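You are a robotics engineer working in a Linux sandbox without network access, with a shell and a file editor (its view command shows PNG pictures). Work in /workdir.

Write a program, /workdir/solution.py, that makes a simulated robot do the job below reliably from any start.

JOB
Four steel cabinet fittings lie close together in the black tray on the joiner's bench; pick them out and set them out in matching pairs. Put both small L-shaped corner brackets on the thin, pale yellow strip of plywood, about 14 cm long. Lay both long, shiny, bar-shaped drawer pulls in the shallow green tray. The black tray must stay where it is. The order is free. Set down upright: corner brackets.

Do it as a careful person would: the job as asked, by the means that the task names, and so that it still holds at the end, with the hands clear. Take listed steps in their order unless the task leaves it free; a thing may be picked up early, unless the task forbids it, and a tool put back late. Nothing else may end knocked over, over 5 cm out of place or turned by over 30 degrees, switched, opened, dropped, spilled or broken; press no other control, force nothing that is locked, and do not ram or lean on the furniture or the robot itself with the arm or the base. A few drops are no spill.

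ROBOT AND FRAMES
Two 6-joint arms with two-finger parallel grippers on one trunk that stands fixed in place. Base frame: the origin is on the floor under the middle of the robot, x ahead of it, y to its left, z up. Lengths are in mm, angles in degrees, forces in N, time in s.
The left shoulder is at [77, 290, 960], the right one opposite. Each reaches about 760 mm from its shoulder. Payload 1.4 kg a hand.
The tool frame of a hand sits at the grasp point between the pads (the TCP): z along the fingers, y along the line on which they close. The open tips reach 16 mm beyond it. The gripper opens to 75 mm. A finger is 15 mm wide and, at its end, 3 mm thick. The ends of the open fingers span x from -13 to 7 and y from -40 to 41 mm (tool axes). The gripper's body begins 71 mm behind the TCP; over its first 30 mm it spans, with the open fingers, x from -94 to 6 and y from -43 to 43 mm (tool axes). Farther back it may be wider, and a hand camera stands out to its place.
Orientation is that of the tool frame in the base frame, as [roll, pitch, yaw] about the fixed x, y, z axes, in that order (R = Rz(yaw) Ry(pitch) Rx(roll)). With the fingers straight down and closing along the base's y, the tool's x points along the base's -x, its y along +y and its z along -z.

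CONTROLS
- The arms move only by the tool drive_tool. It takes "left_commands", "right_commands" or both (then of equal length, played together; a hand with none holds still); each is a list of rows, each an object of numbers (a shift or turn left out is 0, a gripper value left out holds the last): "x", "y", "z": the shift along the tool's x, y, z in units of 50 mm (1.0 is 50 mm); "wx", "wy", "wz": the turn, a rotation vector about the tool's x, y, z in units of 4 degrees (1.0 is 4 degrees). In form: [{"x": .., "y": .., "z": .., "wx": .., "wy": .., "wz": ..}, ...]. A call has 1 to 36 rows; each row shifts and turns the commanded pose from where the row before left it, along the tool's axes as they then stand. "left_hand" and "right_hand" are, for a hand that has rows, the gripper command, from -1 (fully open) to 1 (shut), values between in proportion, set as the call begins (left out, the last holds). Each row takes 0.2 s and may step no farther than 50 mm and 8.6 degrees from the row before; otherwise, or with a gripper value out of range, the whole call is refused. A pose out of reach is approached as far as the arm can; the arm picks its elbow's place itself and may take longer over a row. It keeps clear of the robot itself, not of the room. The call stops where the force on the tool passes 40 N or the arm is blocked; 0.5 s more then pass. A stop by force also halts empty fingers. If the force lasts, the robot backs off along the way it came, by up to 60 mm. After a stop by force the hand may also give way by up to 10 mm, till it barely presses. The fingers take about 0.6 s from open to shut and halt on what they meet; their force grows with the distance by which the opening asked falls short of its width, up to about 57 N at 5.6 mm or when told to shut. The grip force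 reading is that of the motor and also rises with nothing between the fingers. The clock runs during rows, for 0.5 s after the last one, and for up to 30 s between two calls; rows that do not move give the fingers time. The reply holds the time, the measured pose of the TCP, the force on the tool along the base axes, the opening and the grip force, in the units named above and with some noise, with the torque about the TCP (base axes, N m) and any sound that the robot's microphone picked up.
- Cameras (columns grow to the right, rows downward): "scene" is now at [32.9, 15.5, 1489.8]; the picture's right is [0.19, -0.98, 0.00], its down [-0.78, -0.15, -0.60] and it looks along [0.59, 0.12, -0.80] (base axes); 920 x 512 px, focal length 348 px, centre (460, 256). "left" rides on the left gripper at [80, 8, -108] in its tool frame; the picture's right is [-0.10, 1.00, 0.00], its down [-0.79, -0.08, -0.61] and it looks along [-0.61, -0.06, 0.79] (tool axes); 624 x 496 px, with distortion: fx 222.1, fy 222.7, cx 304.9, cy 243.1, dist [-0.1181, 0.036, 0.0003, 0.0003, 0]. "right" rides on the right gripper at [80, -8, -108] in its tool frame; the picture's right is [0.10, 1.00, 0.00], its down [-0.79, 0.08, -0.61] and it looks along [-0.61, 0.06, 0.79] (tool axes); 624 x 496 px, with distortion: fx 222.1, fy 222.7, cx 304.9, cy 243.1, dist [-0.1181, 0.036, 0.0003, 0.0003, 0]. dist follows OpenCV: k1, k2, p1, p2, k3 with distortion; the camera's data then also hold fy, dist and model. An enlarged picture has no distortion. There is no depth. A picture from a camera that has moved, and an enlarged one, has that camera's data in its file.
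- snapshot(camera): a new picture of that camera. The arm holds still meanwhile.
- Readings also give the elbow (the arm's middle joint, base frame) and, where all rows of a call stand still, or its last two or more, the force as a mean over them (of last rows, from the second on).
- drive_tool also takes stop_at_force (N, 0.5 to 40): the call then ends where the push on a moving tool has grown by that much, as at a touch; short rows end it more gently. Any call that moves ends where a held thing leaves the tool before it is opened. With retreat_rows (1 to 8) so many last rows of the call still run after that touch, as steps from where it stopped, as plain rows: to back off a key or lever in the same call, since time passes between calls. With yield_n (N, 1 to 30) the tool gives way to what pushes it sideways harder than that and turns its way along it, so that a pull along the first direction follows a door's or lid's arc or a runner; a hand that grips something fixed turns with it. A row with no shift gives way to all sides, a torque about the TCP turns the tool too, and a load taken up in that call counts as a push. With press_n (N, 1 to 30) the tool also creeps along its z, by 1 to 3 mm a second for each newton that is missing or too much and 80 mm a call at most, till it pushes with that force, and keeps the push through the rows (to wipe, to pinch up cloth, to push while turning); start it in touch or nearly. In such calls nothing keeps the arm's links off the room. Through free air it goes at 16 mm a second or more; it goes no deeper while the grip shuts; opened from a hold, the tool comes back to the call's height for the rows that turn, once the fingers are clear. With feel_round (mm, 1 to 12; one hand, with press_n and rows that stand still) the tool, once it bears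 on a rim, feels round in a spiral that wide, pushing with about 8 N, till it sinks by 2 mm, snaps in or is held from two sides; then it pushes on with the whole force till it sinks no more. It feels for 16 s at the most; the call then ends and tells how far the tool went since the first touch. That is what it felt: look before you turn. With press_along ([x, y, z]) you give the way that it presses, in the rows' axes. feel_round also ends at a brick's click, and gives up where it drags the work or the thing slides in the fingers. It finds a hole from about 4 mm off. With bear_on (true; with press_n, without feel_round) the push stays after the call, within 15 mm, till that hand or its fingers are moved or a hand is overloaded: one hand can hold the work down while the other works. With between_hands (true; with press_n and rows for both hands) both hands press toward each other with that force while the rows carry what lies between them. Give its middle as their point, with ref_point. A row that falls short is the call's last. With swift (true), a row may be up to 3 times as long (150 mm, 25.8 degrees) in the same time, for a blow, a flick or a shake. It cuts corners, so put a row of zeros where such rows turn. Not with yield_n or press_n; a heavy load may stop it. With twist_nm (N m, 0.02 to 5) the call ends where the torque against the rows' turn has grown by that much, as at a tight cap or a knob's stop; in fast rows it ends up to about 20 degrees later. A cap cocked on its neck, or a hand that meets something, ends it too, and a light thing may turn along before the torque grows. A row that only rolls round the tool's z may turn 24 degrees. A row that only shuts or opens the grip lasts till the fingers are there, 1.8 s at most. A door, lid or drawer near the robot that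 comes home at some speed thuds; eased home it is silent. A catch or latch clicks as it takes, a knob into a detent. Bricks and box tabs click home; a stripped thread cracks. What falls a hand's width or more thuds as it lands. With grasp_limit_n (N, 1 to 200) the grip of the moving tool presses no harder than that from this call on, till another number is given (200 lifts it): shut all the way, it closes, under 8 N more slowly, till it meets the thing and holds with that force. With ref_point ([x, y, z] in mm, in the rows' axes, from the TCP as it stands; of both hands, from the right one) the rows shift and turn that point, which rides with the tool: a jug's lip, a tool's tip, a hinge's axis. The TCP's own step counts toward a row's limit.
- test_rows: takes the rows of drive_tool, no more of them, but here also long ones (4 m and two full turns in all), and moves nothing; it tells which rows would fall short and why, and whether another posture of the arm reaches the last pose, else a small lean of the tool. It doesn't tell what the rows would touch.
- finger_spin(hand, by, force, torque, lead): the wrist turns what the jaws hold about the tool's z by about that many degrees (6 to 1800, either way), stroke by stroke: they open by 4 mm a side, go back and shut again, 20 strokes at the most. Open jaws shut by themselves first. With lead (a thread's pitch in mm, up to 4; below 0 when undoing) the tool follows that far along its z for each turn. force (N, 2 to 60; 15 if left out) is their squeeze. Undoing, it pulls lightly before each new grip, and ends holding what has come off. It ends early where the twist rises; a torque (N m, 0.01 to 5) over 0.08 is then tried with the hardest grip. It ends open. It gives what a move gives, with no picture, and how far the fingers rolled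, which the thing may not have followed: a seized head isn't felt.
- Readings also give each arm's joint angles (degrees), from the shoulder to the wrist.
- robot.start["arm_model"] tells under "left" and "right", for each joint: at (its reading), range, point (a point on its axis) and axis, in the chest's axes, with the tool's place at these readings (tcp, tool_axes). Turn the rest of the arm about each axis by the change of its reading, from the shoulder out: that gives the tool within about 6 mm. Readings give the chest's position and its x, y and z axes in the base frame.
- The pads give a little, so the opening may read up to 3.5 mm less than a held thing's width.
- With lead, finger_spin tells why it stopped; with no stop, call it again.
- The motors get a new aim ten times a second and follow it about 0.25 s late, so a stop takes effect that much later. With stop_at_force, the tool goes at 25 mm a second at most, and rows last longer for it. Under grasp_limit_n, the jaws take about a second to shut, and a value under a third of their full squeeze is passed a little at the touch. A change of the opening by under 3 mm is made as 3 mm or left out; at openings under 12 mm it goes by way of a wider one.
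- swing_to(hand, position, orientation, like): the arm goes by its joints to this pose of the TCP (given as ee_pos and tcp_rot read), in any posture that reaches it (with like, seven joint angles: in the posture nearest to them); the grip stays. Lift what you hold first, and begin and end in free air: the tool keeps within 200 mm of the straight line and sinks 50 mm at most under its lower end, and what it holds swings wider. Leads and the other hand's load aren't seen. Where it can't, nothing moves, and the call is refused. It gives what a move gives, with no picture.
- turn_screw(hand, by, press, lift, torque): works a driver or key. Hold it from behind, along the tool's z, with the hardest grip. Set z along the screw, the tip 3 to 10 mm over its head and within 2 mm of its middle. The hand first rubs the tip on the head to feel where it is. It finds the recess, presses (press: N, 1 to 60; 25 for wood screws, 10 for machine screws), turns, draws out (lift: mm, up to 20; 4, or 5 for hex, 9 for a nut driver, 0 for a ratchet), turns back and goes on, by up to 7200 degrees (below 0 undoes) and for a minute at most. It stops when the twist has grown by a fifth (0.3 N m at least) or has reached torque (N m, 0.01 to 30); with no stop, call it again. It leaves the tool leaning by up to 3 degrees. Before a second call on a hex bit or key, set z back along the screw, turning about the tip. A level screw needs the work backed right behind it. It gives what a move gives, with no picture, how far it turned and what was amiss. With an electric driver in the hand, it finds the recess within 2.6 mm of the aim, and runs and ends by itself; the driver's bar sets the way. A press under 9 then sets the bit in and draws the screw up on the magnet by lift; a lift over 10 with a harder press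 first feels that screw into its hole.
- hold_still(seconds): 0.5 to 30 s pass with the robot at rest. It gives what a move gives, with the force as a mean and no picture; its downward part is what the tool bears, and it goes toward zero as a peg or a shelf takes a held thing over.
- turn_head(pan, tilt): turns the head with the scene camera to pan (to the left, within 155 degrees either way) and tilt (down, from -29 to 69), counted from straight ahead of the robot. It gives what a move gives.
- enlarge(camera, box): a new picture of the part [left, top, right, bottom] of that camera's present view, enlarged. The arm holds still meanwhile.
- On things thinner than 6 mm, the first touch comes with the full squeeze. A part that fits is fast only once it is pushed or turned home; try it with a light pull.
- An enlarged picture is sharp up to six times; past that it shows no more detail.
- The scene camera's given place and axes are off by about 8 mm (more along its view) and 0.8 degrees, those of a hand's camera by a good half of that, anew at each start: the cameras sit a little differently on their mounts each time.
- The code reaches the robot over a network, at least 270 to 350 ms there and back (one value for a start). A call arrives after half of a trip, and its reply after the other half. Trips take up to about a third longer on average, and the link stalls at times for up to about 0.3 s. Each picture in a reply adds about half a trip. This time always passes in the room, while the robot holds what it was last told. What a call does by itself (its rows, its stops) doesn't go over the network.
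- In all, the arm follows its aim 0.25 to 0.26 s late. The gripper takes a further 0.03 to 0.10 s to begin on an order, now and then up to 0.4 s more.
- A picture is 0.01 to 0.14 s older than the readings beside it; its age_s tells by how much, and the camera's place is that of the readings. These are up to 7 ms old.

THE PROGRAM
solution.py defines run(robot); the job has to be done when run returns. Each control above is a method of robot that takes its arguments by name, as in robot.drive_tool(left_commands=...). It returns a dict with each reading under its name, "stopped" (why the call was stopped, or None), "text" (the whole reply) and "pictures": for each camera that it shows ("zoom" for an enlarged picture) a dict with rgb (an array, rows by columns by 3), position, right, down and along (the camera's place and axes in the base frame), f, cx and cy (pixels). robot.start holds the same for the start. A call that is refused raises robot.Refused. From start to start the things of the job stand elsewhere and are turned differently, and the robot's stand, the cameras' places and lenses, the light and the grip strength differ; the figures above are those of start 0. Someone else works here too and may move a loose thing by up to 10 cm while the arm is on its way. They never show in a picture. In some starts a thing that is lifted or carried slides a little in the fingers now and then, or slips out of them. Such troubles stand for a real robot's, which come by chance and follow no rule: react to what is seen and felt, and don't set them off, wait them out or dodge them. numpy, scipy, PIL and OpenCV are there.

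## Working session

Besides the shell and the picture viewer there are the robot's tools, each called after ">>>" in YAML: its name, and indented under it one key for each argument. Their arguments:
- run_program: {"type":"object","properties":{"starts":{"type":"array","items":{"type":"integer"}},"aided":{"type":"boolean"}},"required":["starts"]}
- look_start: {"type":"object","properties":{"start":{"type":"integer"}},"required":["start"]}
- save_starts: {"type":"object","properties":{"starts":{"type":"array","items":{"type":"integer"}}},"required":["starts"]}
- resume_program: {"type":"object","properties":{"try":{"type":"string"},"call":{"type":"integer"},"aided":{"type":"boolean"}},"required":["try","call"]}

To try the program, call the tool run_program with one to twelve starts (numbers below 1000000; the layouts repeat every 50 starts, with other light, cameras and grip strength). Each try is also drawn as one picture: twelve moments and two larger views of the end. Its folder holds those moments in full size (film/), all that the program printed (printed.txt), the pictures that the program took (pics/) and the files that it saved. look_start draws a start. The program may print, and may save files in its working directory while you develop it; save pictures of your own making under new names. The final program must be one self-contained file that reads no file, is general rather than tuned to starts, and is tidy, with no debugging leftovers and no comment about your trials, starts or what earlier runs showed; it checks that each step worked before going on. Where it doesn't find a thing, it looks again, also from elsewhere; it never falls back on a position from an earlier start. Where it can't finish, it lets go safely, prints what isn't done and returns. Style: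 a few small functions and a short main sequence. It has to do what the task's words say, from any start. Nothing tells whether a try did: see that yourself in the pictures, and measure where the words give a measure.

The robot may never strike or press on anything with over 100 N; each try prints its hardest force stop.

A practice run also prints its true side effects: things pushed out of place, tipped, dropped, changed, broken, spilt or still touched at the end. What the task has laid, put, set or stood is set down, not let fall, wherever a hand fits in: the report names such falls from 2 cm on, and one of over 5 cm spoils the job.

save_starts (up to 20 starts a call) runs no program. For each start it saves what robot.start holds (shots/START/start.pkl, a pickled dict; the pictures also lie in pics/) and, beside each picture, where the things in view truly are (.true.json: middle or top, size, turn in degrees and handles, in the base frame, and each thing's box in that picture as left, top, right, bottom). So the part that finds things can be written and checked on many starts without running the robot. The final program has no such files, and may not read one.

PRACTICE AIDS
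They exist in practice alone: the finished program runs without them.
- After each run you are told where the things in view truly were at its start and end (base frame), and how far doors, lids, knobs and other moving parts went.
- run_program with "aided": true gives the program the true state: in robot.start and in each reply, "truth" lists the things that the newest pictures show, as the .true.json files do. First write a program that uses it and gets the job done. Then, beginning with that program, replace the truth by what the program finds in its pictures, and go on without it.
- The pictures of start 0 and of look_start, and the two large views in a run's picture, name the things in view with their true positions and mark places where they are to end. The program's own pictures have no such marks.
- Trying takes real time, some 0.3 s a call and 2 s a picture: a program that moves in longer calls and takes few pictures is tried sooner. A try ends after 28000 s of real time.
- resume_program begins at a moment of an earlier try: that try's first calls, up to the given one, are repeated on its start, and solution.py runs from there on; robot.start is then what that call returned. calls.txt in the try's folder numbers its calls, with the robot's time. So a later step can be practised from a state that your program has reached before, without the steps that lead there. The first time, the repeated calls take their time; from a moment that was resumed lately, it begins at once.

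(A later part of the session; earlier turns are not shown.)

```bash
cd /workdir && wc -l src/*.py dev/*.py && cat src/a_vision.py
```

```text
   425 src/a_vision.py
   290 src/b_arm.py
   182 src/c_main.py
    44 dev/base.py
    32 dev/bench.py
     9 dev/build.py
    17 dev/cl.py
    88 dev/edg.py
     9 dev/ev.py
    26 dev/fing.py
    32 dev/kin.py
    19 dev/lag.py
    24 dev/lag2.py
    13 dev/lay.py
    13 dev/lg.py
     8 dev/lk.py
    23 dev/mkset.py
    16 dev/pl.py
    13 dev/r2.py
    30 dev/reach.py
    20 dev/scan.py
    73 dev/shim.py
    20 dev/slide.py
    21 dev/summ.py
    11 dev/sv.py
    27 dev/t1.py
    27 dev/t10.py
    15 dev/t11.py
    10 dev/t12.py
    22 dev/t13.py
     8 dev/t14.py
     8 dev/t15.py
    21 dev/t16.py
    10 dev/t17.py
    16 dev/t18.py
    25 dev/t19.py
    28 dev/t2.py
    10 dev/t20.py
    19 dev/t3.py
    26 dev/t4.py
    33 dev/t5.py
    29 dev/t6.py
    11 dev/t7.py
     9 dev/t8.py
    32 dev/t9.py
     5 dev/tn.py
    16 dev/tr.py
    32 dev/tv.py
   102 dev/vis.py
  1999 total
"""Sorts the fittings out of the black tray: brackets onto the strip, pulls into the green tray.

The head camera maps the bench by fitting models of the things to enlarged pictures. The same
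fit, on a hand camera's picture, tells where that hand truly is. Units: mm and degrees.
"""
from collections import Counter, namedtuple
from contextlib import suppress
from functools import cached_property
from itertools import product

import cv2
import numpy as np
from scipy.spatial.transform import Rotation

BENCH = 800.0
WORK_AREA = (260, -360, 820, 360)  # x and y from, x and y to
DARK, GREEN, YELLOW, PALE = range(4)
X, Y, Z = np.eye(3)
RANDOM = np.random.default_rng(0)

Thing = namedtuple('Thing', 'kind pose')  # pose: x, y, z of its underside, yaw


def tray_walls(height):
    return [((-88, -58, 0), (-81, 58, height)), ((81, -58, 0), (88, 58, height)),
            ((-88, -58, 0), (88, -51, height)), ((-88, 51, 0), (88, 58, height))]


# Each thing as boxes. A fitting's first box runs along x and is where it is pinched.
BOXES = {kind: np.array(boxes, float) for kind, boxes in {
    'black': tray_walls(45),
    'green': tray_walls(30),
    'strip': [((-70, -25, 0), (70, 25, 8))],
    'bracket': [((-16, -1.5, 0), (16, 1.5, 40)), ((-16, 1.5, 0), (16, 38.5, 3))],
    'pull': [((-60, -5.5, 0), (60, 5.5, 10.3)), ((-49, 5.5, 0), (-40, 28.5, 9.4)),
             ((40, 5.5, 0), (49, 28.5, 9.4))],
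}.items()}
GOAL = {'bracket': 'strip', 'pull': 'green'}
THICKNESS = {'bracket': 3, 'pull': 11}
COLOUR = {'black': DARK, 'green': GREEN, 'strip': YELLOW}
FLOOR = {'black': 4, 'green': 4, 'strip': 8, 'bench': 0}
ROOM = {'black': (85, 55), 'green': (85, 55), 'strip': (80, 40), 'bench': (210, 260)}  # half sizes
LEAST_AREA = {'pull': 800, 'bracket': 180}  # of bright steel that must show
# Outline of one open finger as the hand camera sees it: from, to, outward (tool axes).
FINGER_OUTLINE = [((7, 37.5, 16), (-4, 37.5, 16), Z), ((-4, 37.5, 16), (-19, 37.5, -1), Z - X),
                  ((7.5, 40.2, 15), (7.5, 43.8, -8), Y), ((7.5, 37.5, 16), (7.5, 40, 16), Z)]


class Setback(Exception):
    """A step did not work out."""


# ---------------------------------------------------------------- geometry

def turn(rotvec):
    return Rotation.from_rotvec(rotvec, degrees=True).as_matrix()


def frame(position=(0, 0, 0), axes=np.eye(3)):
    return np.block([[axes, np.reshape(position, (3, 1))], [np.zeros(3), 1]])


def to_world(pose, points):
    c, s = np.cos(np.radians(pose[..., 3])), np.sin(np.radians(pose[..., 3]))
    x, y, z = np.moveaxis(points, -1, 0)
    return np.stack([pose[..., 0] + c * x - s * y, pose[..., 1] + s * x + c * y,
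                     pose[..., 2] + z], -1)


def to_local(pose, points):
    return (points - pose[:3]) @ turn(pose[3] * Z)


def displaced(points, steps, pivot):
    """The points under each step, which is a shift and a turn about the pivot."""
    return (points - pivot) @ turn(steps[:, 3:6]).transpose(0, 2, 1) + pivot + steps[:, None, :3]


def hidden(points, eye, thing, margin=-.2):
    """Which points the thing hides from the eye."""
    start = to_local(thing.pose, eye)
    ray = to_local(thing.pose, points)[:, None, None] - start + 1e-9
    hits = (BOXES[thing.kind] + [[-margin], [margin]] - start) / ray
    enter, leave = hits.min(2).max(2), hits.max(2).min(2)
    return ((enter < leave) & (enter < 1) & (leave > 0)).any(1)


# ---------------------------------------------------------------- edge models

def top_faces(kind):
    """Middle and half size of a fitting's upward faces; a pull's rods are six-sided."""
    for low, high in BOXES[kind]:
        half = (high - low) / 2 * (X + Y)
        yield high - half, np.where((kind == 'pull') & (half < 6), half / 2, half)


def outline(kind, eye):
    """The edges that the eye sees: from, to, a colour, and the way in which that colour fades."""
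    if kind == 'fingers':
        for (a, b, out), side in product(FINGER_OUTLINE, (X + Y + Z, X - Y + Z)):
            yield a * side, b * side, DARK, out * side
    elif kind in COLOUR:
        for out in (X, -X, Y, -Y):
            size = np.array([70, 25, 0] if kind == 'strip' else [85, 55, 0])
            half, along = abs(size @ out), (size - 5) * (X + Y - abs(out))
            for offset, z, colour, sign in side_edges(kind, eye @ out - half, eye[2]):
                middle = out * (half + offset) + z * Z
                yield middle - along, middle + along, colour, sign * out
            for corner in (out * half + along * size / (size - 5), out * half - along * size / (size - 5)):
                side = np.sign(corner) - out
                if kind != 'strip' and (eye - corner) @ side > 20 and (eye - corner) @ out < 0:
                    yield corner + 2 * Z, corner + (BOXES[kind][0, 1, 2] - 12) * Z, COLOUR[kind], out
    else:
        for (middle, half), out in product(top_faces(kind), (X, -X, Y, -Y)):
            along = X + Y - abs(out)
            if half @ along > 6:
                yield middle + half * (out - along), middle + half * (out + along), PALE, out


def side_edges(kind, ahead, height):
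    """Edges along one side of a holder, as offset, height, colour and sign, for an eye so placed."""
    top = BOXES[kind][0, 1, 2]
    profile = np.array([(-.3, 0), (-.3, top - .7), (-1, top)] if kind == 'strip' else
                       [(-.3, 0), (3.2, top - 8), (3.2, top - 1.3), (1.6, top)])
    slope = (profile[:, 0] - ahead) / np.maximum(height - profile[:, 1], 1)
    if kind == 'strip' and ahead > height / 5:
        yield -.3, 5.5, DARK, -1
    else:
        yield *profile[slope.argmax()], COLOUR[kind], 1
    if kind != 'strip' and ahead < -15:
        yield -4.3, top - .5, DARK, 1
    if kind == 'black' and ahead > -15:
        yield -3.6, top, DARK, 1


def edge_points(thing, eye, others=(), spacing=6):
    """Rows of point, unit step across the edge (both in the thing's axes), and colour."""
    rows, near = [], to_local(thing.pose, eye)
    for a, b, colour, out in outline(thing.kind, near):
        n = int(np.linalg.norm(b - a) / spacing * (4 if thing.kind == 'fingers' else 1)) + 1
        across = np.cross(b - a, a - near)
        across *= np.sign(across @ out) / np.linalg.norm(across)
        rows += [[*(a + (b - a) * (i + .5) / n), *across, colour] for i in range(n)]
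    rows = np.reshape(rows, (-1, 7))
    for other in others:
        if other is not thing or thing.kind == 'bracket':
            rows = rows[~hidden(to_world(thing.pose, rows[:, :3]), eye, other)]
    return rows


# ---------------------------------------------------------------- pictures

class View:
    """A picture with its camera, and a map for each colour by which edges are told."""

    def __init__(self, picture, blind=None):
        self.camera = frame(picture['position'], Rotation.from_matrix(
            np.c_[picture['right'], picture['down'], picture['along']]).as_matrix())
        self.focal = np.array([picture['f'], picture.get('fy', picture['f'])])
        self.centre = np.array([picture['cx'], picture['cy']])
        self.dist = picture.get('dist', (0, 0))
        self.rgb = cv2.GaussianBlur(picture['rgb'].astype(np.float32), (0, 0), .8)
        r, g, b = np.log(self.rgb + 25).transpose(2, 0, 1)
        yellow = (self.rgb[..., :2].min(2) - self.rgb[..., 2]) / np.percentile(self.rgb[..., 1], 80)
        self.maps = np.dstack([-g, 1.5 * np.minimum(g - (r + b) / 2, .3), 2 * yellow, b]).astype(np.float32)
        if blind is not None:
            cv2.fillConvexPoly(self.maps, blind, (np.nan,) * 4)

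    @cached_property
    def distances(self):
        """For each colour and each of 16 directions of fading, the distance to the nearest such edge."""
        stack = []
        for values in self.maps.transpose(2, 0, 1):
            du, dv = (np.nan_to_num(cv2.Sobel(values, -1, *d)) * -125 for d in ((1, 0), (0, 1)))
            edge = cv2.Canny(du.astype(np.int16), dv.astype(np.int16), 25, 45, L2gradient=True) > 0
            way = np.arctan2(dv, du) * 8 / np.pi
            for k in range(16):
                free = ~(edge & (abs((way - k + 8) % 16 - 8) < 1))
                distance = cv2.distanceTransform(free.astype(np.uint8), cv2.DIST_L2, 5)
                stack.append(np.pad((np.minimum(distance, 63.75) * 4).astype(np.uint8)[1:-1, 1:-1], 1,
                                    constant_values=255))
        return np.array(stack)

    @property
    def eye(self):
        return self.camera[:3, 3]

    def pixels(self, points):
        d = (points - self.eye) @ self.camera[:3, :3]
        flat = d[..., :2] / np.maximum(d[..., 2:], 1)
        r2 = (flat ** 2).sum(-1, keepdims=True)
        return flat * (1 + self.dist[0] * r2 + self.dist[1] * r2 ** 2) * self.focal + self.centre

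    def read(self, uv, colour):
        """The maps' values at these pixels; nan outside the picture."""
        values = cv2.remap(self.maps, uv.astype(np.float32), None, cv2.INTER_LINEAR,
                           borderValue=(np.nan,) * 4)
        return np.take_along_axis(values, (colour + 0 * uv[..., 0]).astype(int)[..., None], 2)[..., 0]

    def agreement(self, points, beyond, colour, grain):
        """For each set of edge points, how many lie within about grain (mm) of a like edge."""
        uv = self.pixels(points)
        du, dv = np.moveaxis(self.pixels(beyond) - uv, -1, 0)
        layer = colour.astype(int) * 16 + np.round(np.arctan2(dv, du) * 8 / np.pi).astype(int) % 16
        u, v = np.moveaxis(uv.round().clip(0, np.subtract(self.maps.shape[1::-1], 1)).astype(int), -1, 0)
        distance = self.distances[layer, v, u]
        return ((distance < 255) / (1 + (distance / 4 / grain) ** 2 / (du ** 2 + dv ** 2 + 1e-6))).sum(1)

    def edges(self, uv, normal, colour, reach):
        """How far along each normal the colour falls off most steeply, and a weight for that."""
        way = np.arange(-reach - 1.5, reach + 2, .5)
        values = self.read(uv[:, None] + way[:, None] * normal[:, None], colour[:, None])
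        fall = np.nan_to_num(sum(values[:, i:i - 6] - values[:, i + 4:][:, :len(way) - 6]
                                 for i in range(3)) / 3)
        best = np.argmax(fall * (1 - .4 * (way[3:-3] / reach) ** 2), 1)
        inner = np.clip(best, 1, fall.shape[1] - 2)
        a, b, c = (fall[np.arange(len(uv)), inner + d] for d in (-1, 0, 1))
        offset = way[inner + 3] + np.clip((a - c) / np.minimum(a - 2 * b + c, -1e-6), -2, 2) / 4
        return offset, np.minimum(b / .12, 1) * (b > .04) * (best == inner)


def in_batches(score, guesses, grain):
    return np.hstack([score(guesses[i:i + 5000], grain) for i in range(0, len(guesses), 5000)])


def evolve(score, guesses, jitter, grains, size=500):
    """Breeds the best guesses while the score looks ever more closely; gives the winner."""
    for grain in grains:
        best = guesses[np.argsort(-in_batches(score, guesses, grain))[:size // 10]]
        a, b, c = RANDOM.choice(best, (3, size))
        guesses = np.vstack([best, a + (b - c) / 2 + RANDOM.normal(size=a.shape) * jitter * grain])
    return best[0]


def refine(view, things, slack, camera_slack, pivot):
    """Draws the things' edges onto the picture's by moving the things and the view's camera.

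    Slacks are the expected errors, as (mm, degrees); the camera turns about the pivot.
    Gives the things, and for each the share of its edges that was found.
    """
    models = [edge_points(thing, view.eye, things) for thing in things]
    rows, owner = np.vstack(models), np.repeat(range(len(things)), [len(m) for m in models])
    poses = np.array([thing.pose for thing in things], float)
    slack = np.broadcast_to(slack, (len(things), 2))
    scale = np.r_[np.repeat(camera_slack, 3), (slack[:, [0, 0, 0, 1]] * [1, 1, 0, 1]).ravel()]
    x = np.zeros(len(scale))
    probes = np.eye(len(x) + 1, len(x), -1) / 1000

    def project(xs, points):
        steps = xs * scale
        moved = poses + steps[:, 6:].reshape(len(xs), -1, 4)
        return view.pixels(displaced(to_world(moved[:, owner], points), steps, pivot))

    for reach in (5, 4, 3, 2, 2):
        uv = project(x[None], rows[:, :3])[0]
        normal = project(x[None], rows[:, :3] + rows[:, 3:6])[0] - uv
        normal /= np.linalg.norm(normal, axis=1)[:, None] + 1e-9
        offset, weight = view.edges(uv, normal, rows[:, 6], reach)
        for _ in range(3):
            miss = ((project(x + probes, rows[:, :3]) - uv) * normal).sum(-1) - offset
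            slope = (miss[1:] - miss[0]) * 1000
            pull = slope * weight / ((reach / 3) ** 2 + miss[0] ** 2) / 2
            x -= np.linalg.solve(pull @ slope.T + np.eye(len(x)), pull @ miss[0] + x)
    in_view = np.isfinite(view.read(uv[None], DARK)[0])
    found = np.bincount(owner, weight * np.exp(-(miss[0] / 1.5) ** 2), len(things))
    step = x * scale
    shift_camera(view, step, pivot)
    return ([Thing(t.kind, pose) for t, pose in zip(things, poses + step[6:].reshape(-1, 4))],
            found / np.maximum(np.bincount(owner, in_view, len(things)), 20))


def shift_camera(view, step, pivot):
    """Moves the camera so that it sees the world as displaced by the step."""
    world = frame(pivot + step[:3], turn(step[3:6])) @ frame(-pivot)
    view.camera = np.linalg.inv(world) @ view.camera


def find_camera(view, things, slack, pivot):
    """Moves the view's camera, by about the slack (mm, degrees), till the things lie right."""
    parts = [(thing.pose, edge_points(thing, view.eye, things, 12)) for thing in things]
    points, beyond = (np.vstack([to_world(pose, rows[:, :3] + d * rows[:, 3:6]) for pose, rows in parts])
                      for d in (0, 1))
    colour, spread = np.hstack([rows[:, 6] for _, rows in parts]), np.repeat(slack, 3)

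    def score(steps, grain):
        moved = (displaced(p, steps, pivot) for p in (points, beyond))
        return view.agreement(*moved, colour, grain) - ((steps / spread) ** 2).sum(1) / 2

    step = evolve(score, RANDOM.normal(size=(3000, 6)) * spread, spread / slack[0] / 5,
                  np.geomspace(slack[0] / 2, 1, 16))
    shift_camera(view, step, pivot)


def grid(area, step, turns):
    return np.stack(np.meshgrid(np.arange(area[0], area[2], step), np.arange(area[1], area[3], step),
                                BENCH, turns), -1).reshape(-1, 4)


def peaks(scores, poses, apart, count):
    """The best few of the poses, each well apart from those before it."""
    for _ in range(count):
        best = poses[scores.argmax()]
        yield best
        scores[(np.hypot(*(poses - best)[:, :2].T) < apart)
               & (np.cos(np.radians(poses[:, 3] - best[3])) > .8)] = -np.inf


def find_holder(view, kind, known=()):
    """The likeliest pose of a tray or of the strip in the work area, clear of the known ones."""
    rows = edge_points(Thing(kind, np.zeros(4)), 1e5 * Z, spacing=30)

    def rough(poses, grain):
        points, beyond = (to_world(poses[:, None], rows[:, :3] + d * rows[:, 3:6]) for d in (0, 1))
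        outer = abs(rows[:, :2] / BOXES[kind].max((0, 1))[:2]).max(1) > .96
        facing = outer & (((view.eye - points) * (beyond - points)).sum(-1) > 60)
        points[facing, 2] = beyond[facing, 2] = BENCH
        return view.agreement(points, beyond, rows[:, 6], grain)

    def polished(pose):
        edges = edge_points(Thing(kind, pose), view.eye, known, 12)

        def score(poses, grain):
            sides = (to_world(poses[:, None], edges[:, :3] + d * edges[:, 3:6]) for d in (0, 1))
            return view.agreement(*sides, edges[:, 6], grain)

        pose = evolve(score, pose + RANDOM.normal(size=(1000, 4)) * [7, 7, 0, 5],
                      np.array([.3, .3, 0, .2]), (4, 3, 2.5, 2, 2))
        return score(pose[None], 2)[0], Thing(kind, pose)

    poses = grid(WORK_AREA, 12, np.arange(-90, 90, 10))
    for other in known:
        poses = poses[np.hypot(*(poses - other.pose)[:, :2].T) > 70]
    return max(map(polished, peaks(in_batches(rough, poses, 7), poses, 28, 4)), key=lambda found: found[0])[1]


def corners(kind):
    return np.array([list(product(*box.T)) for box in BOXES[kind]])


def silhouette(view, pose, points):
    hull = cv2.convexHull(view.pixels(to_world(pose, points)).astype(np.int32))
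    return cv2.fillConvexPoly(np.zeros(view.rgb.shape[:2], np.uint8), hull, 1) > 0


def sheen(view, holder):
    """For each pixel, how much it looks like steel that faces upward; 0 where a tray hides it."""
    rgb = view.rgb / np.percentile(view.rgb[::4, ::4], 80, (0, 1))
    rgb = np.where(view.rgb > 240, rgb.max(2, keepdims=True), rgb)  # a clipped colour may be brighter
    pale = 3 * rgb[..., 2] - 2 * rgb[..., :2].max(2)
    evidence = np.clip((pale - 1.1) * 5, -.7, 1.5) * (holder.kind in ('strip', 'bench'))
    if holder.kind != 'bench':
        x, y, z = BOXES[holder.kind].max((0, 1)) - ((2, 2, 0) if holder.kind == 'strip' else (8, 8, 0))
        mouth = silhouette(view, holder.pose, np.array(list(product((-x, x), (-y, y), (z,)))))
        floor = np.percentile(pale[mouth], 50 if holder.kind == 'strip' else 70)
        evidence[mouth] = np.clip((pale[mouth] - max(.7, floor + .2)) * 3, -1, 1.5)
    return evidence.astype(np.float32)


def blotted(view, evidence, fittings):
    """The evidence, made to speak against anything else where these fittings are."""
    rest = evidence.copy()
    for fitting in fittings:
        for box in corners(fitting.kind):
            rest[silhouette(view, fitting.pose, box + 1.5 * np.sign(box - box.mean(0)))] = -.4
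    return rest


def candidates(view, evidence, kind, holder):
    """The likeliest fittings of that kind on the holder, each with the area that speaks for it."""
    maps = evidence, cv2.dilate(evidence, np.ones((9, 9)))

    def scorer(pose, spacing):
        points = []
        for middle, half in top_faces(kind):
            counts = (2 * half[:2] // spacing + 1).astype(int)
            points += [(*(middle + half * (u, v, 0)), 4 * half[0] * half[1] / counts.prod())
                       for u, v in product(*((2 * np.arange(n) + 1) / n - 1 for n in counts))]
        points = np.array(points)
        points = points[~hidden(to_world(pose, points[:, :3]), view.eye, Thing(kind, pose))]

        def score(poses, grain):
            uv = view.pixels(to_world(poses[:, None], points[:, :3])).astype(np.float32)
            return cv2.remap(maps[grain > 2], uv, None, cv2.INTER_LINEAR) @ points[:, 3]
        return score

    def polished(pose):
        for scatter, grains in ((3, (3, 2, 2)), (1, (1, .7, .5))):
            pose = evolve(scorer(pose, 2), pose + RANDOM.normal(size=(200, 4)) * scatter * (1, 1, 0, 1.5),
                          np.array([.3, .3, 0, .3]), grains, 200)
        return scorer(pose, 2)(pose[None], 1)[0], Thing(kind, pose)

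    poses, scores, (x, y) = [], [], ROOM[holder.kind]
    for yaw in np.arange(0, 360, 10):
        local = grid((-x, -y, x, y), 4, yaw)
        reach = abs(to_world(local[:, None], corners(kind).reshape(-1, 3))[..., :2])
        local = local[(reach < (x, y)).all((1, 2))]
        if len(local):
            poses.append(np.c_[to_world(holder.pose, local[:, :3] * (X + Y) + FLOOR[holder.kind] * Z),
                               local[:, 3] + holder.pose[3]])
            scores.append(scorer(poses[-1].mean(0), 4)(poses[-1], 3))
    return list(map(polished, peaks(np.hstack(scores), np.vstack(poses), 10, 10)))


def explain(view, evidence, holder, kinds):
    """The fittings of these kinds that together explain most of the evidence, and that area."""
    if not kinds:
        return 0, []
    found = candidates(view, evidence, kinds[0], holder)
    most = max(area for area, _ in found)
    if most < LEAST_AREA[kinds[0]] * (.5 if holder.kind == 'black' else 1):
        REST.append((holder.kind, kinds[0], most))  # DEV
        return explain(view, evidence, holder, [kind for kind in kinds if kind != kinds[0]])
    options = []
    for area, fitting in found:
        if area >= most * (.9 if kinds.count('pull') == 2 else 1):
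            more, others = explain(view, blotted(view, evidence, [fitting]), holder, kinds[1:])
            options.append((area + more, [fitting] + others))
            SCORES[id(fitting)] = area, fitting  # DEV
    return max(options, key=lambda option: option[0])


def find_fittings(view, holder, known, kinds):
    """Those fittings of these kinds that lie on the holder, besides the known ones."""
    return explain(view, blotted(view, sheen(view, holder), known), holder, kinds)[1]
SCORES, REST = {}, []  # DEV
```

```bash
cd /workdir && cat src/b_arm.py
```

```text
from a_vision import *  # DEV


# ---------------------------------------------------------------- arms

DOWN = np.diag([-1., 1., -1.])
PARKED = {'left': frame((300, 400, 1000), DOWN), 'right': frame((300, -400, 1000), DOWN)}
GRIPPER_IN_PICTURE = np.array([(260, 200), (350, 200), (520, 496), (90, 496)])
LEAST_ELBOW = 28  # the arm is at full stretch not far below this
MOST_ROLL = 95
PLAY = 2.0  # how far the arm trails its command when it turns from sinking to rising


def raised(pose, height):
    return frame(height * Z) @ pose


def rows_between(start, goal, pace):
    """Rows for drive_tool along the straight way, at most pace mm each, and one to settle."""
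    step = np.linalg.inv(start) @ goal
    shift, rotvec = step[:3, 3], Rotation.from_matrix(step[:3, :3]).as_rotvec(degrees=True)
    n = min(int(max(np.linalg.norm(shift) / pace, np.linalg.norm(rotvec) * 5 / pace)) + 1, 34)
    return [dict(zip(('x', 'y', 'z', 'wx', 'wy', 'wz'),
                     [*(shift @ turn(rotvec * i / n) / n / 50).tolist(), *(rotvec / n / 4).tolist()]))
            for i in range(n)] + [{}]


class Arm:
    """One arm, commanded in the frame of the map. Its readings are corrected by looking."""

    def __init__(self, robot, side):
        self.robot, self.side, self.reply = robot, side, robot.start
        self.fix = np.eye(4)  # from the tool as it is read to the tool as it is
        self.mount = np.linalg.inv(self.reading) @ View(robot.start['pictures'][side]).camera
        self.lens = self.mount  # the hand camera's true mount, once it is measured
        self.load = None  # the fitting held, as it lay before
        self.hold = None  # the tool's pose in that fitting's frame

    @property
    def reading(self):
        axes = Rotation.from_euler('xyz', self.reply[self.side + '_tcp_rot'], degrees=True)
        return frame(self.reply[self.side + '_ee_pos'], axes.as_matrix())

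    @property
    def pose(self):
        return self.reading @ self.fix

    @property
    def opening(self):
        return self.reply[self.side + '_grip_width']

    def postures(self, poses):
        """The six joint angles for each of the poses, and by how much they fall short of it."""
        model = self.robot.start['arm_model'][self.side]
        chest = frame(self.reply['chest position'], np.transpose(self.reply['chest axes']))
        goals = np.linalg.inv(chest) @ poses @ np.linalg.inv(self.fix)
        at, axis, point, limits = (np.delete(model[key], 2, 0) for key in ('at', 'axis', 'point', 'range'))
        low, high = limits[:, 0] + 5, limits[:, 1] - 5
        low[2], low[5], high[5] = LEAST_ELBOW, -MOST_ROLL, MOST_ROLL
        angles = np.tile([15., 45, 60, 50, 90, 0], (len(poses), 1))
        for _ in range(20):
            axes, origin, joints = np.eye(3), np.zeros((len(poses), 3)), []
            for j in range(6):
                a, o = axes @ axis[j] + 0 * origin, axes @ point[j] + origin
                swing = turn(a * (angles[:, j] - at[j])[:, None])
                axes, origin = swing @ axes, np.einsum('nij,nj->ni', swing, origin - o) + o
                joints.append((a, o))
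            tcp, tool = axes @ model['tcp'] + origin, np.transpose(model['tool_axes'])
            twist = Rotation.from_matrix(goals[:, :3, :3] @ (axes @ tool).transpose(0, 2, 1))
            miss = np.c_[goals[:, :3, 3] - tcp, 200 * twist.as_rotvec()]
            slope = np.stack([np.c_[np.cross(a, tcp - o), 200 * a] for a, o in joints], 1)
            step = np.linalg.solve(slope @ slope.transpose(0, 2, 1) + 50 * np.eye(6), slope @ miss[..., None])
            angles = (angles + np.degrees(step[..., 0]).clip(-20, 20)).clip(low, high)
        return angles, np.linalg.norm(miss, axis=1)

    def command(self, rows, **options):
        """Runs the rows and checks that the load is still held; tells why they were stopped."""
        try:
            self.reply = self.robot.drive_tool(**{self.side + '_commands': rows}, **options)
        except self.robot.Refused as refusal:
            raise Setback(f'a move was refused: {refusal}') from refusal
        if self.load and self.opening < .4 * THICKNESS[self.load.kind]:
            lost, self.load = self.load, None
            raise Setback(f'the {lost.kind} has slipped out')
        return self.reply['stopped']

    def drive(self, pose, pace=35, **options):
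        """One straight move; tells why it was stopped, if it was."""
        return self.command(rows_between(self.reading, pose @ np.linalg.inv(self.fix), pace), **options)

    def move(self, pose, pace=35, within=(25, 25, 25)):
        """Goes to the pose, and makes up for friction till the tool is that near (x, y, z)."""
        for _ in range(6):
            stopped = self.drive(pose, pace)
            if stopped:
                raise Setback(f'the {self.side} arm was stopped: {stopped}')
            miss = abs(self.pose - pose)[:3]
            if (miss[:, 3] < within).all():
                break
        if (miss[:, 3] - within).max() > 6 or miss[:, :3].max() > .2:
            raise Setback(f'the {self.side} arm did not get where it was sent')

    def take_up(self, angle):
        """Raises the command about the shoulder, within the joints' play: the tool hardly moves."""
        pivot = 60 * Z + self.reply['chest position'] + self.robot.start['arm_model'][self.side]['point'][1]
        axis = np.cross(self.pose[:3, 3] - pivot, Z)
        self.drive(frame(pivot, turn(angle * axis / np.linalg.norm(axis))) @ frame(-pivot) @ self.pose, 12)

    def lower(self, pose):
        """Goes straight down to the pose, or till it bears on something; gives the height left."""
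        for _ in range(8):
            before, left = self.pose, (self.pose - pose)[2, 3]
            goal = raised(pose, max(left - 16, 0)) if left > 7 else raised(before, -left - 1)
            self.drive(goal, 6, stop_at_force=18)
            push = self.reply[self.side + '_contact_force'][2]
            if push > 5:
                self.drive(raised(self.pose, min(2 * (push - 3), 15)), 8)
            if push > 4.5 or push > 2.3 and (before - self.pose)[2, 3] < min(left / 2, 4):
                break
            if (self.pose - pose)[2, 3] < 1.5:
                break
        self.take_up(PLAY * .4)
        return (self.pose - pose)[2, 3]

    def lift(self, height):
        """Rises straight up, in small steps at first."""
        start = self.pose
        self.take_up(PLAY * .6)
        for share in (.15, .4):
            self.move(raised(start, height * share), 8)
        self.move(raised(start, height), 10, within=(25, 25, 6))

    def park(self):
        """Rises and moves out of the head camera's way."""
        if abs(self.reading - PARKED[self.side])[:3, 3].max() > 30:
            if self.pose[2, 3] < BENCH + 75:
                self.lift(BENCH + 90 - self.pose[2, 3])
            self.fix = np.eye(4)
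            if self.pose[2, 3] < BENCH + 150:
                self.move(raised(self.pose, 30) @ frame(-30 * Z))
            self.move(PARKED[self.side])

    def grip(self, opening):
        self.command([{}] * 5, **{self.side + '_hand': float(1 - opening / 37.5)})

    def measure_lens(self):
        """Finds the hand camera's true mount from where it sees the open fingers.

        The fingers stay dark in every picture, while each part of the ground is bright in some.
        """
        self.grip(75)
        pictures = []
        for share in (.35, .65, 1):
            self.move(frame(PARKED[self.side][:3, 3] * (1, share, 1), DOWN))
            pictures.append(self.robot.enlarge(camera=self.side, box=[210, 160, 400, 310])['pictures']['zoom'])
        view = View({**pictures[0], 'rgb': np.max([picture['rgb'] for picture in pictures], 0)})
        view.camera, fingers = self.mount, [Thing('fingers', np.zeros(4))]
        find_camera(view, fingers, (5, .15), view.eye)
        share = refine(view, fingers, (0, 0), (5, .15), view.eye)[1][0]
        share > .7 or print('lens', share.round(2), (view.eye - self.mount[:3, 3]).round(1))  # DEV
        if share > .6:
            self.lens = frame(view.eye, self.mount[:3, :3])

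    def look(self, things, focus):
        """Corrects the readings by the hand camera; gives the share found of each thing's edges."""
        view = View(self.robot.snapshot(camera=self.side)['pictures'][self.side], GRIPPER_IN_PICTURE)
        pivot, fits = self.pose[:3, 3], []
        trust = np.array([np.hypot(*(thing.pose[:2] - focus[:2])) / 120 + .4 for thing in things])
        weight = [(thing.kind in COLOUR) + .3 for thing in things] / trust
        for searches in ((), ((4, 1),), ((8, 2), (4, 1)), ((13, 3), (5, 1.5))):
            view.camera = self.pose @ self.lens
            for slack in searches:
                find_camera(view, things, slack, pivot)
            shares = refine(view, things, np.outer(trust, (1, .4)), (4, 1.5), pivot)[1]
            fits.append((shares, view.camera))
        shares, camera = max(fits, key=lambda fit: fit[0] @ weight)
        FITS[:] = fits  # DEV
        self.fix = np.linalg.inv(self.reading) @ camera @ np.linalg.inv(self.lens)
        return shares
FITS = []  # DEV


# ---------------------------------------------------------------- planning

ROCK = {'bracket': 14, 'pull': 7}
CARRY_HEIGHT = BENCH + 62  # of the lowest point of fingers and load; clears the black tray

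Grasp = namedtuple('Grasp', 'cost pick hold opening')


def hand_points(opening):
    """Points on the outside of the fingers, the gripper's body and its camera (tool axes)."""
    z = np.arange(16, -56, -4.)
    flank = opening / 2 + np.interp(z, (-55, -22, -8, 16), (22, 11, 6.3, 2.7))
    fingers = [np.c_[x + 0 * z, side * y + 0 * z, z] for side in (-1, 1)
               for x, y in ((7, flank), (7, opening / 2), (z - 20, opening / 2 + 3))]
    rest = [*product((6, 30), (-43, 0, 43), (-101,)), *product((6,), (-43, 0, 43), (-71,)),
            *product((50, 70, 92), (-20, 0, 20), (-96, -120))]
    return np.vstack([*fingers, rest])


def clearance(poses, points, things):
    """For each pose, how near the points that ride on it come to the things."""
    world = points @ poses[:, :3, :3].transpose(0, 2, 1) + poses[:, None, :3, 3]
    least = np.where(points[:, 2] < -60, world[..., 2] - BENCH - 8, 99).min(1)
    for thing in things:
        local = to_local(thing.pose, world)
        for low, high in BOXES[thing.kind] if thing.kind != 'strip' else ():
            gap = np.linalg.norm(np.maximum(np.maximum(low - local, local - high), 0), axis=2)
            least = np.minimum(least, gap.min(1))
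    return least


def frame_of(pose):
    return frame(pose[:3], turn(pose[3] * Z))


def pinches(kind):
    """Ways to pinch a fitting: cost, the tool as it takes it, and the tool as it holds it.

    The tool tilts forward along the pinched part. To reach farther it may also lean across a
    bracket, which then swings into line with the pads.
    """
    tilts, leans, spots = {'bracket': (range(15, 46, 5), range(-24, 25, 4), ((0, 21), (5, 21), (5, 26))),
                           'pull': (range(10, 47, 4), (0,), ((-3, .5), (-12, .5), (-21, .5)))}[kind]
    for flip, tilt, lean, (rank, (along, height)) in product((0, 180), tilts, leans, enumerate(spots)):
        low_corner = frame((along, 0, height), turn(-tilt * Y) @ DOWN)
        hold = frame(axes=turn(flip * Z)) @ low_corner @ frame((-7, 0, -16))
        swing = frame(33 * Z, turn(lean * X)) @ frame(-33 * Z)
        yield abs(tilt - 27) / 8 + abs(lean) / 4 + rank, swing @ hold, hold


def resting_places(kind, things):
    """Free poses for a fitting on its holder, each with a cost."""
    holder = next(thing for thing in things if thing.kind == GOAL[kind])
    if kind == 'bracket':
        spots = [(1.5 * (yaw % 180 == 0) + abs(abs(x) - 33) / 4,
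                  (x, 0, 8) - 18.5 * turn(yaw * Z) @ Y, yaw)
                 for x, yaw in product((-46, -33, -16, 0, 16, 33, 46), range(0, 360, 90))]
    else:
        spots = [(abs(x) / 6 + (y < -30), turn(yaw * Z) @ (x, y, 4), yaw)
                 for x, y, yaw in product((-10, 0, 10), (-31, -27, 16), (0, 180))]
    corners = np.array([p for box in BOXES[kind] for p in product(*np.linspace(*box, 4).T)])
    others = [thing for thing in things if thing.kind in GOAL]
    for cost, point, yaw in spots:
        pose = np.r_[to_world(holder.pose, point), holder.pose[3] + yaw]
        room = clearance(frame_of(pose)[None], corners, others)[0]
        yield cost + max(6 - room, 0) if room > 1.5 else np.inf, pose


def stretch(arm, poses):
    """What it costs the arm to reach each pose and the air above it; inf where it cannot."""
    angles, short = arm.postures(raised(poses, 60))
    cost = np.maximum(45 - angles[:, 2], 0) / 6 + (angles[:, 5] / 60) ** 2 + short
    return np.where(short < 20, cost, np.inf)


def squeeze(room):
    """What it costs to have so little room to spare; inf where there is none."""
    return np.where(room > .5, np.maximum(10 - room, 0) ** 2 / 10, np.inf)


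def best_places(arm, kind, holds, places, things, chosen=None):
    """For each hold, the cost of the best place to set the fitting down, and the tool's pose there.

    For a little more reach the tool may tilt farther, so that the fitting lands on one end.
    """
    rise = BOXES[kind][0, 1, 0] * np.sin(np.radians(ROCK[kind]))
    rocked = np.array([frame(rise * Z, turn(-ROCK[kind] * hold[:3, 1])) @ hold for hold in holds])
    costs, poses = map(np.array, zip(*[(cost + extra, frame_of(pose) @ tools) for cost, pose in places
                                       for extra, tools in ((0, holds), (3, rocked))]))
    flat, hand = poses.reshape(-1, 4, 4), hand_points(THICKNESS[kind] + 10)
    costs = costs[:, None] + (stretch(arm, flat) + squeeze(clearance(flat, hand, things))).reshape(len(costs), -1)
    if chosen is not None:
        costs += 5 * (abs(poses - chosen).max((2, 3)) > .1)
    return costs.min(0), poses[costs.argmin(0), range(len(holds))]


def best_grasp(arm, fitting, things):
    """The arm's best way to take the fitting so that it can also set it down."""
    others = [thing for thing in things if thing is not fitting]
    costs, picks, holds = map(np.array, zip(*pinches(fitting.kind)))
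    picks, openings = frame_of(fitting.pose) @ picks, THICKNESS[fitting.kind] + np.arange(10, 29, 2)
    room = np.transpose([clearance(picks, hand_points(opening), things) for opening in openings])
    costs = costs + stretch(arm, picks) + squeeze(room.max(1))
    if np.isfinite(costs).any():
        unique, index = np.unique(holds, axis=0, return_inverse=True)
        costs += best_places(arm, fitting.kind, unique, resting_places(fitting.kind, others), others)[0][index.ravel()]
    best = costs.argmin()
    return Grasp(costs[best], picks[best], holds[best], openings[room[best].argmax()])
```

```bash
cd /workdir && cat src/c_main.py
```

```text
from b_arm import *  # DEV


# ---------------------------------------------------------------- survey

FITTINGS = ('pull', 'pull', 'bracket', 'bracket')
HEAD_POSES = ((0, 54), (-12, 58), (12, 50))
LEAST_SHARE = {'black': .45, 'green': .5, 'strip': .56}  # of a holder's edges, if it is in place


def head_view(robot, overview, middle, half):
    """An enlarged picture of an area of the bench, through the overview's camera."""
    uv = overview.pixels(np.array(list(product(*np.transpose([middle - half, middle + half]),
                                               (BENCH, BENCH + 45)))))
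    box = np.r_[uv.min(0).clip(0), np.minimum(uv.max(0), overview.rgb.shape[1::-1])]
    view = View(robot.enlarge(camera='scene', box=box.astype(int).tolist())['pictures']['zoom'])
    view.camera = overview.camera
    return view


def survey(robot, arms, pan, tilt):
    """Parks the arms and maps the holders and the fittings."""
    wanted, holders, fittings = list(FITTINGS), [], []
    for arm in arms:
        arm.park()
        if arm.load:
            wanted.remove(arm.load.kind)
    robot.turn_head(pan=pan, tilt=tilt)
    overview = View(robot.snapshot(camera='scene')['pictures']['scene'])
    low, high = np.reshape(WORK_AREA, (2, 2))
    wide = head_view(robot, overview, (low + high) / 2, (high - low) / 2)
    for kind in ('green', 'black', 'strip'):
        holders, shares = refine(wide, holders + [find_holder(wide, kind, holders)], (30, 5), (14, .8), wide.eye)
        if shares[-1] < .5:
            raise Setback(f'the {kind} holder is not in sight')
    overview.camera = wide.camera
    for i in (0, 2, 1, None):
        if i is not None:
            view = head_view(robot, overview, holders[i].pose[:2], 95)
            holder = holders[i] = refine(view, holders, (2, 1), (4, .2), view.eye)[0][i]
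        elif wanted:
            holder = Thing('bench', holders[1].pose * (1, 1, 1, 0) - (10, 80, 0, 0))
            view = head_view(robot, overview, holder.pose[:2], ROOM['bench'])
        for fitting in find_fittings(view, holder, fittings, wanted):
            wanted.remove(fitting.kind)
            fittings.append(fitting)
    return holders + fittings


def holder_of(fitting, things):
    """The kind of holder that the fitting's middle lies on, if any."""
    middle = to_world(fitting.pose, BOXES[fitting.kind].mean((0, 1)))
    for thing in things:
        if thing.kind in COLOUR and (abs(to_local(thing.pose, middle)) < BOXES[thing.kind].max((0, 1)))[:2].all():
            return thing.kind


# ---------------------------------------------------------------- steps

def above(pose, load, height):
    """The pose raised till the lowest of these points of the tool is at that height."""
    return raised(pose, height - (load @ pose[2, :3] + pose[2, 3]).min())


def check_sight(arm, things, fitting):
    """Looks at the fitting's place; its holder, or any if it has none, must be where it was."""
    shares, holder = arm.look(things, fitting.pose), holder_of(fitting, things)
    if not any(share > LEAST_SHARE[thing.kind] for thing, share in zip(things[:3], shares)
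               if holder in (thing.kind, None)):
        raise Setback(f'the {holder or "nearest"} holder is not where it was')


def pick_up(arm, fitting, things):
    """Takes the fitting and lifts it clear."""
    tips, grasp = hand_points(0)[:1], best_grasp(arm, fitting, things)
    if grasp.cost == np.inf:
        raise Setback(f'there is no way to take and place the {fitting.kind}')
    arm.move(above(grasp.pick, tips, CARRY_HEIGHT + 40) @ frame(-40 * Z))
    arm.move(above(grasp.pick, tips, CARRY_HEIGHT + 15) @ frame(-10 * Z), within=(6, 6, 10))
    check_sight(arm, things, fitting)
    grasp = min(best_grasp(arm, fitting, things), grasp._replace(cost=99), key=lambda grasp: grasp.cost)
    arm.grip(grasp.opening)
    arm.move(above(grasp.pick, tips, CARRY_HEIGHT), 15, within=(3, 3, 6))
    check_sight(arm, things, fitting)
    arm.move(above(grasp.pick, tips, CARRY_HEIGHT - 8), 10, within=(2, 2, 6))
    left = arm.lower(grasp.pick)
    note('down', arm, grasp.pick, False)  # DEV
    if left > 9:
        raise Setback(f'the fingers met something above the {fitting.kind}')
    arm.grip(0)
    note('shut', arm, grasp.pick, False)  # DEV
    if not .4 * THICKNESS[fitting.kind] < arm.opening < THICKNESS[fitting.kind] + 2.5:
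        arm.grip(grasp.opening)
        raise Setback(f'the fingers did not close on the {fitting.kind}')
    offset = to_local(fitting.pose, arm.pose[:3, 3]) - to_local(fitting.pose, grasp.pick[:3, 3])
    arm.load, arm.hold = fitting, frame(offset * (1, 0, 1)) @ grasp.hold
    arm.lift(CARRY_HEIGHT - fitting.pose[2])
    note('lifted', arm, grasp.pick)  # DEV


def set_down(arm, things, places):
    """Carries the load to the best of the places, lowers it till it rests, and lets go."""
    kind, hold = arm.load.kind, arm.hold
    load, pose = (corners(kind).reshape(-1, 3) - hold[:3, 3]) @ hold[:3, :3], None
    for height, within in ((BENCH + 67, (8, 8, 10)), (BENCH + 45, (3, 3, 6))):
        (cost,), (pose,) = best_places(arm, kind, hold[None], places, things, pose)
        if cost == np.inf:
            raise Setback(f'there is no place for the {kind}')
        arm.move(above(pose, load, max(height, CARRY_HEIGHT)), 25, within=(8, 8, 10))
        if height < CARRY_HEIGHT:
            arm.move(above(pose, load, height), 15, within)
        rest = pose @ np.linalg.inv(hold)
        fitting = Thing(kind, np.r_[rest[:3, 3], np.degrees(np.arctan2(*rest[1::-1, 0]))])
        check_sight(arm, things, fitting)
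    arm.move(raised(pose, 30), 10, within=(2, 2, 6))
    left = arm.lower(pose)
    note('placed', arm, pose, False)  # DEV
    if left > 20 or abs(arm.pose - pose)[:2, 3].max() > 12:
        raise Setback(f'the {kind} did not come down on its place')
    arm.load = None
    arm.grip(THICKNESS[kind] + 11)
    note('opened', arm, pose, False)  # DEV
    return fitting


def unsettled(things, laid):
    """The fittings that are not in their place, or that got there without being set down."""
    rest = [thing for thing in things if thing.kind in GOAL]
    for kind, pose in laid:
        placed = [thing for thing in rest if thing.kind == kind and holder_of(thing, things) == GOAL[kind]]
        nearest = min(placed, key=lambda thing: np.hypot(*(thing.pose - pose)[:2]), default=None)
        rest = [thing for thing in rest if thing is not nearest]
    return rest


def unfinished(things, laid):
    """The kinds of the fittings that have not been both set down and seen in their place."""
    seen = Counter(thing.kind for thing in things)
    return Counter(FITTINGS) - (seen - Counter(thing.kind for thing in unsettled(things, laid)))


def move_one(arms, things, laid, tried):
    """Puts the fitting in hand, or else the easiest one that has been tried least, in its place."""
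    def effort(job):
        arm, fitting = job
        again = sum(arm is other and np.allclose(fitting.pose[:2], pose[:2], atol=15) for other, pose in tried)
        return best_grasp(arm, fitting, things).cost + 8 * again

    arm = next((arm for arm in arms if arm.load), None)
    if not arm:
        if not unsettled(things, laid):
            raise Setback('not all fittings are in sight')
        arm, fitting = min(product(arms, unsettled(things, laid)), key=effort)
        print(arm.side[0], fitting.kind, len(things) - 3, end='; ')  # DEV
        tried.append((arm, fitting.pose))
        pick_up(arm, fitting, things)
        things = [t for t in things if t is not fitting]
    laid.append(set_down(arm, things, list(resting_places(arm.load.kind, things))))


def run(robot):
    arms, things, laid, tried, setbacks = [Arm(robot, side) for side in PARKED], [], [], [], 0
    for arm in arms:
        with suppress(Setback):
            arm.measure_lens()
    while setbacks < 9 and len(tried) < 16:
        try:
            things = survey(robot, arms, *HEAD_POSES[setbacks % len(HEAD_POSES)])
            if not unfinished(things, laid):
                print('done')  # DEV
                return
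            move_one(arms, things, laid, tried)
        except Setback as setback:
            print(f'Setback: {setback}.')
            setbacks += 1
    for arm in arms:
        with suppress(Setback):
            if arm.load:
                set_down(arm, things, [(0, arm.load.pose)])
        with suppress(Setback):
            arm.park()
    print('Not set down in its place:', ', '.join(unfinished(things, laid).elements()))
```

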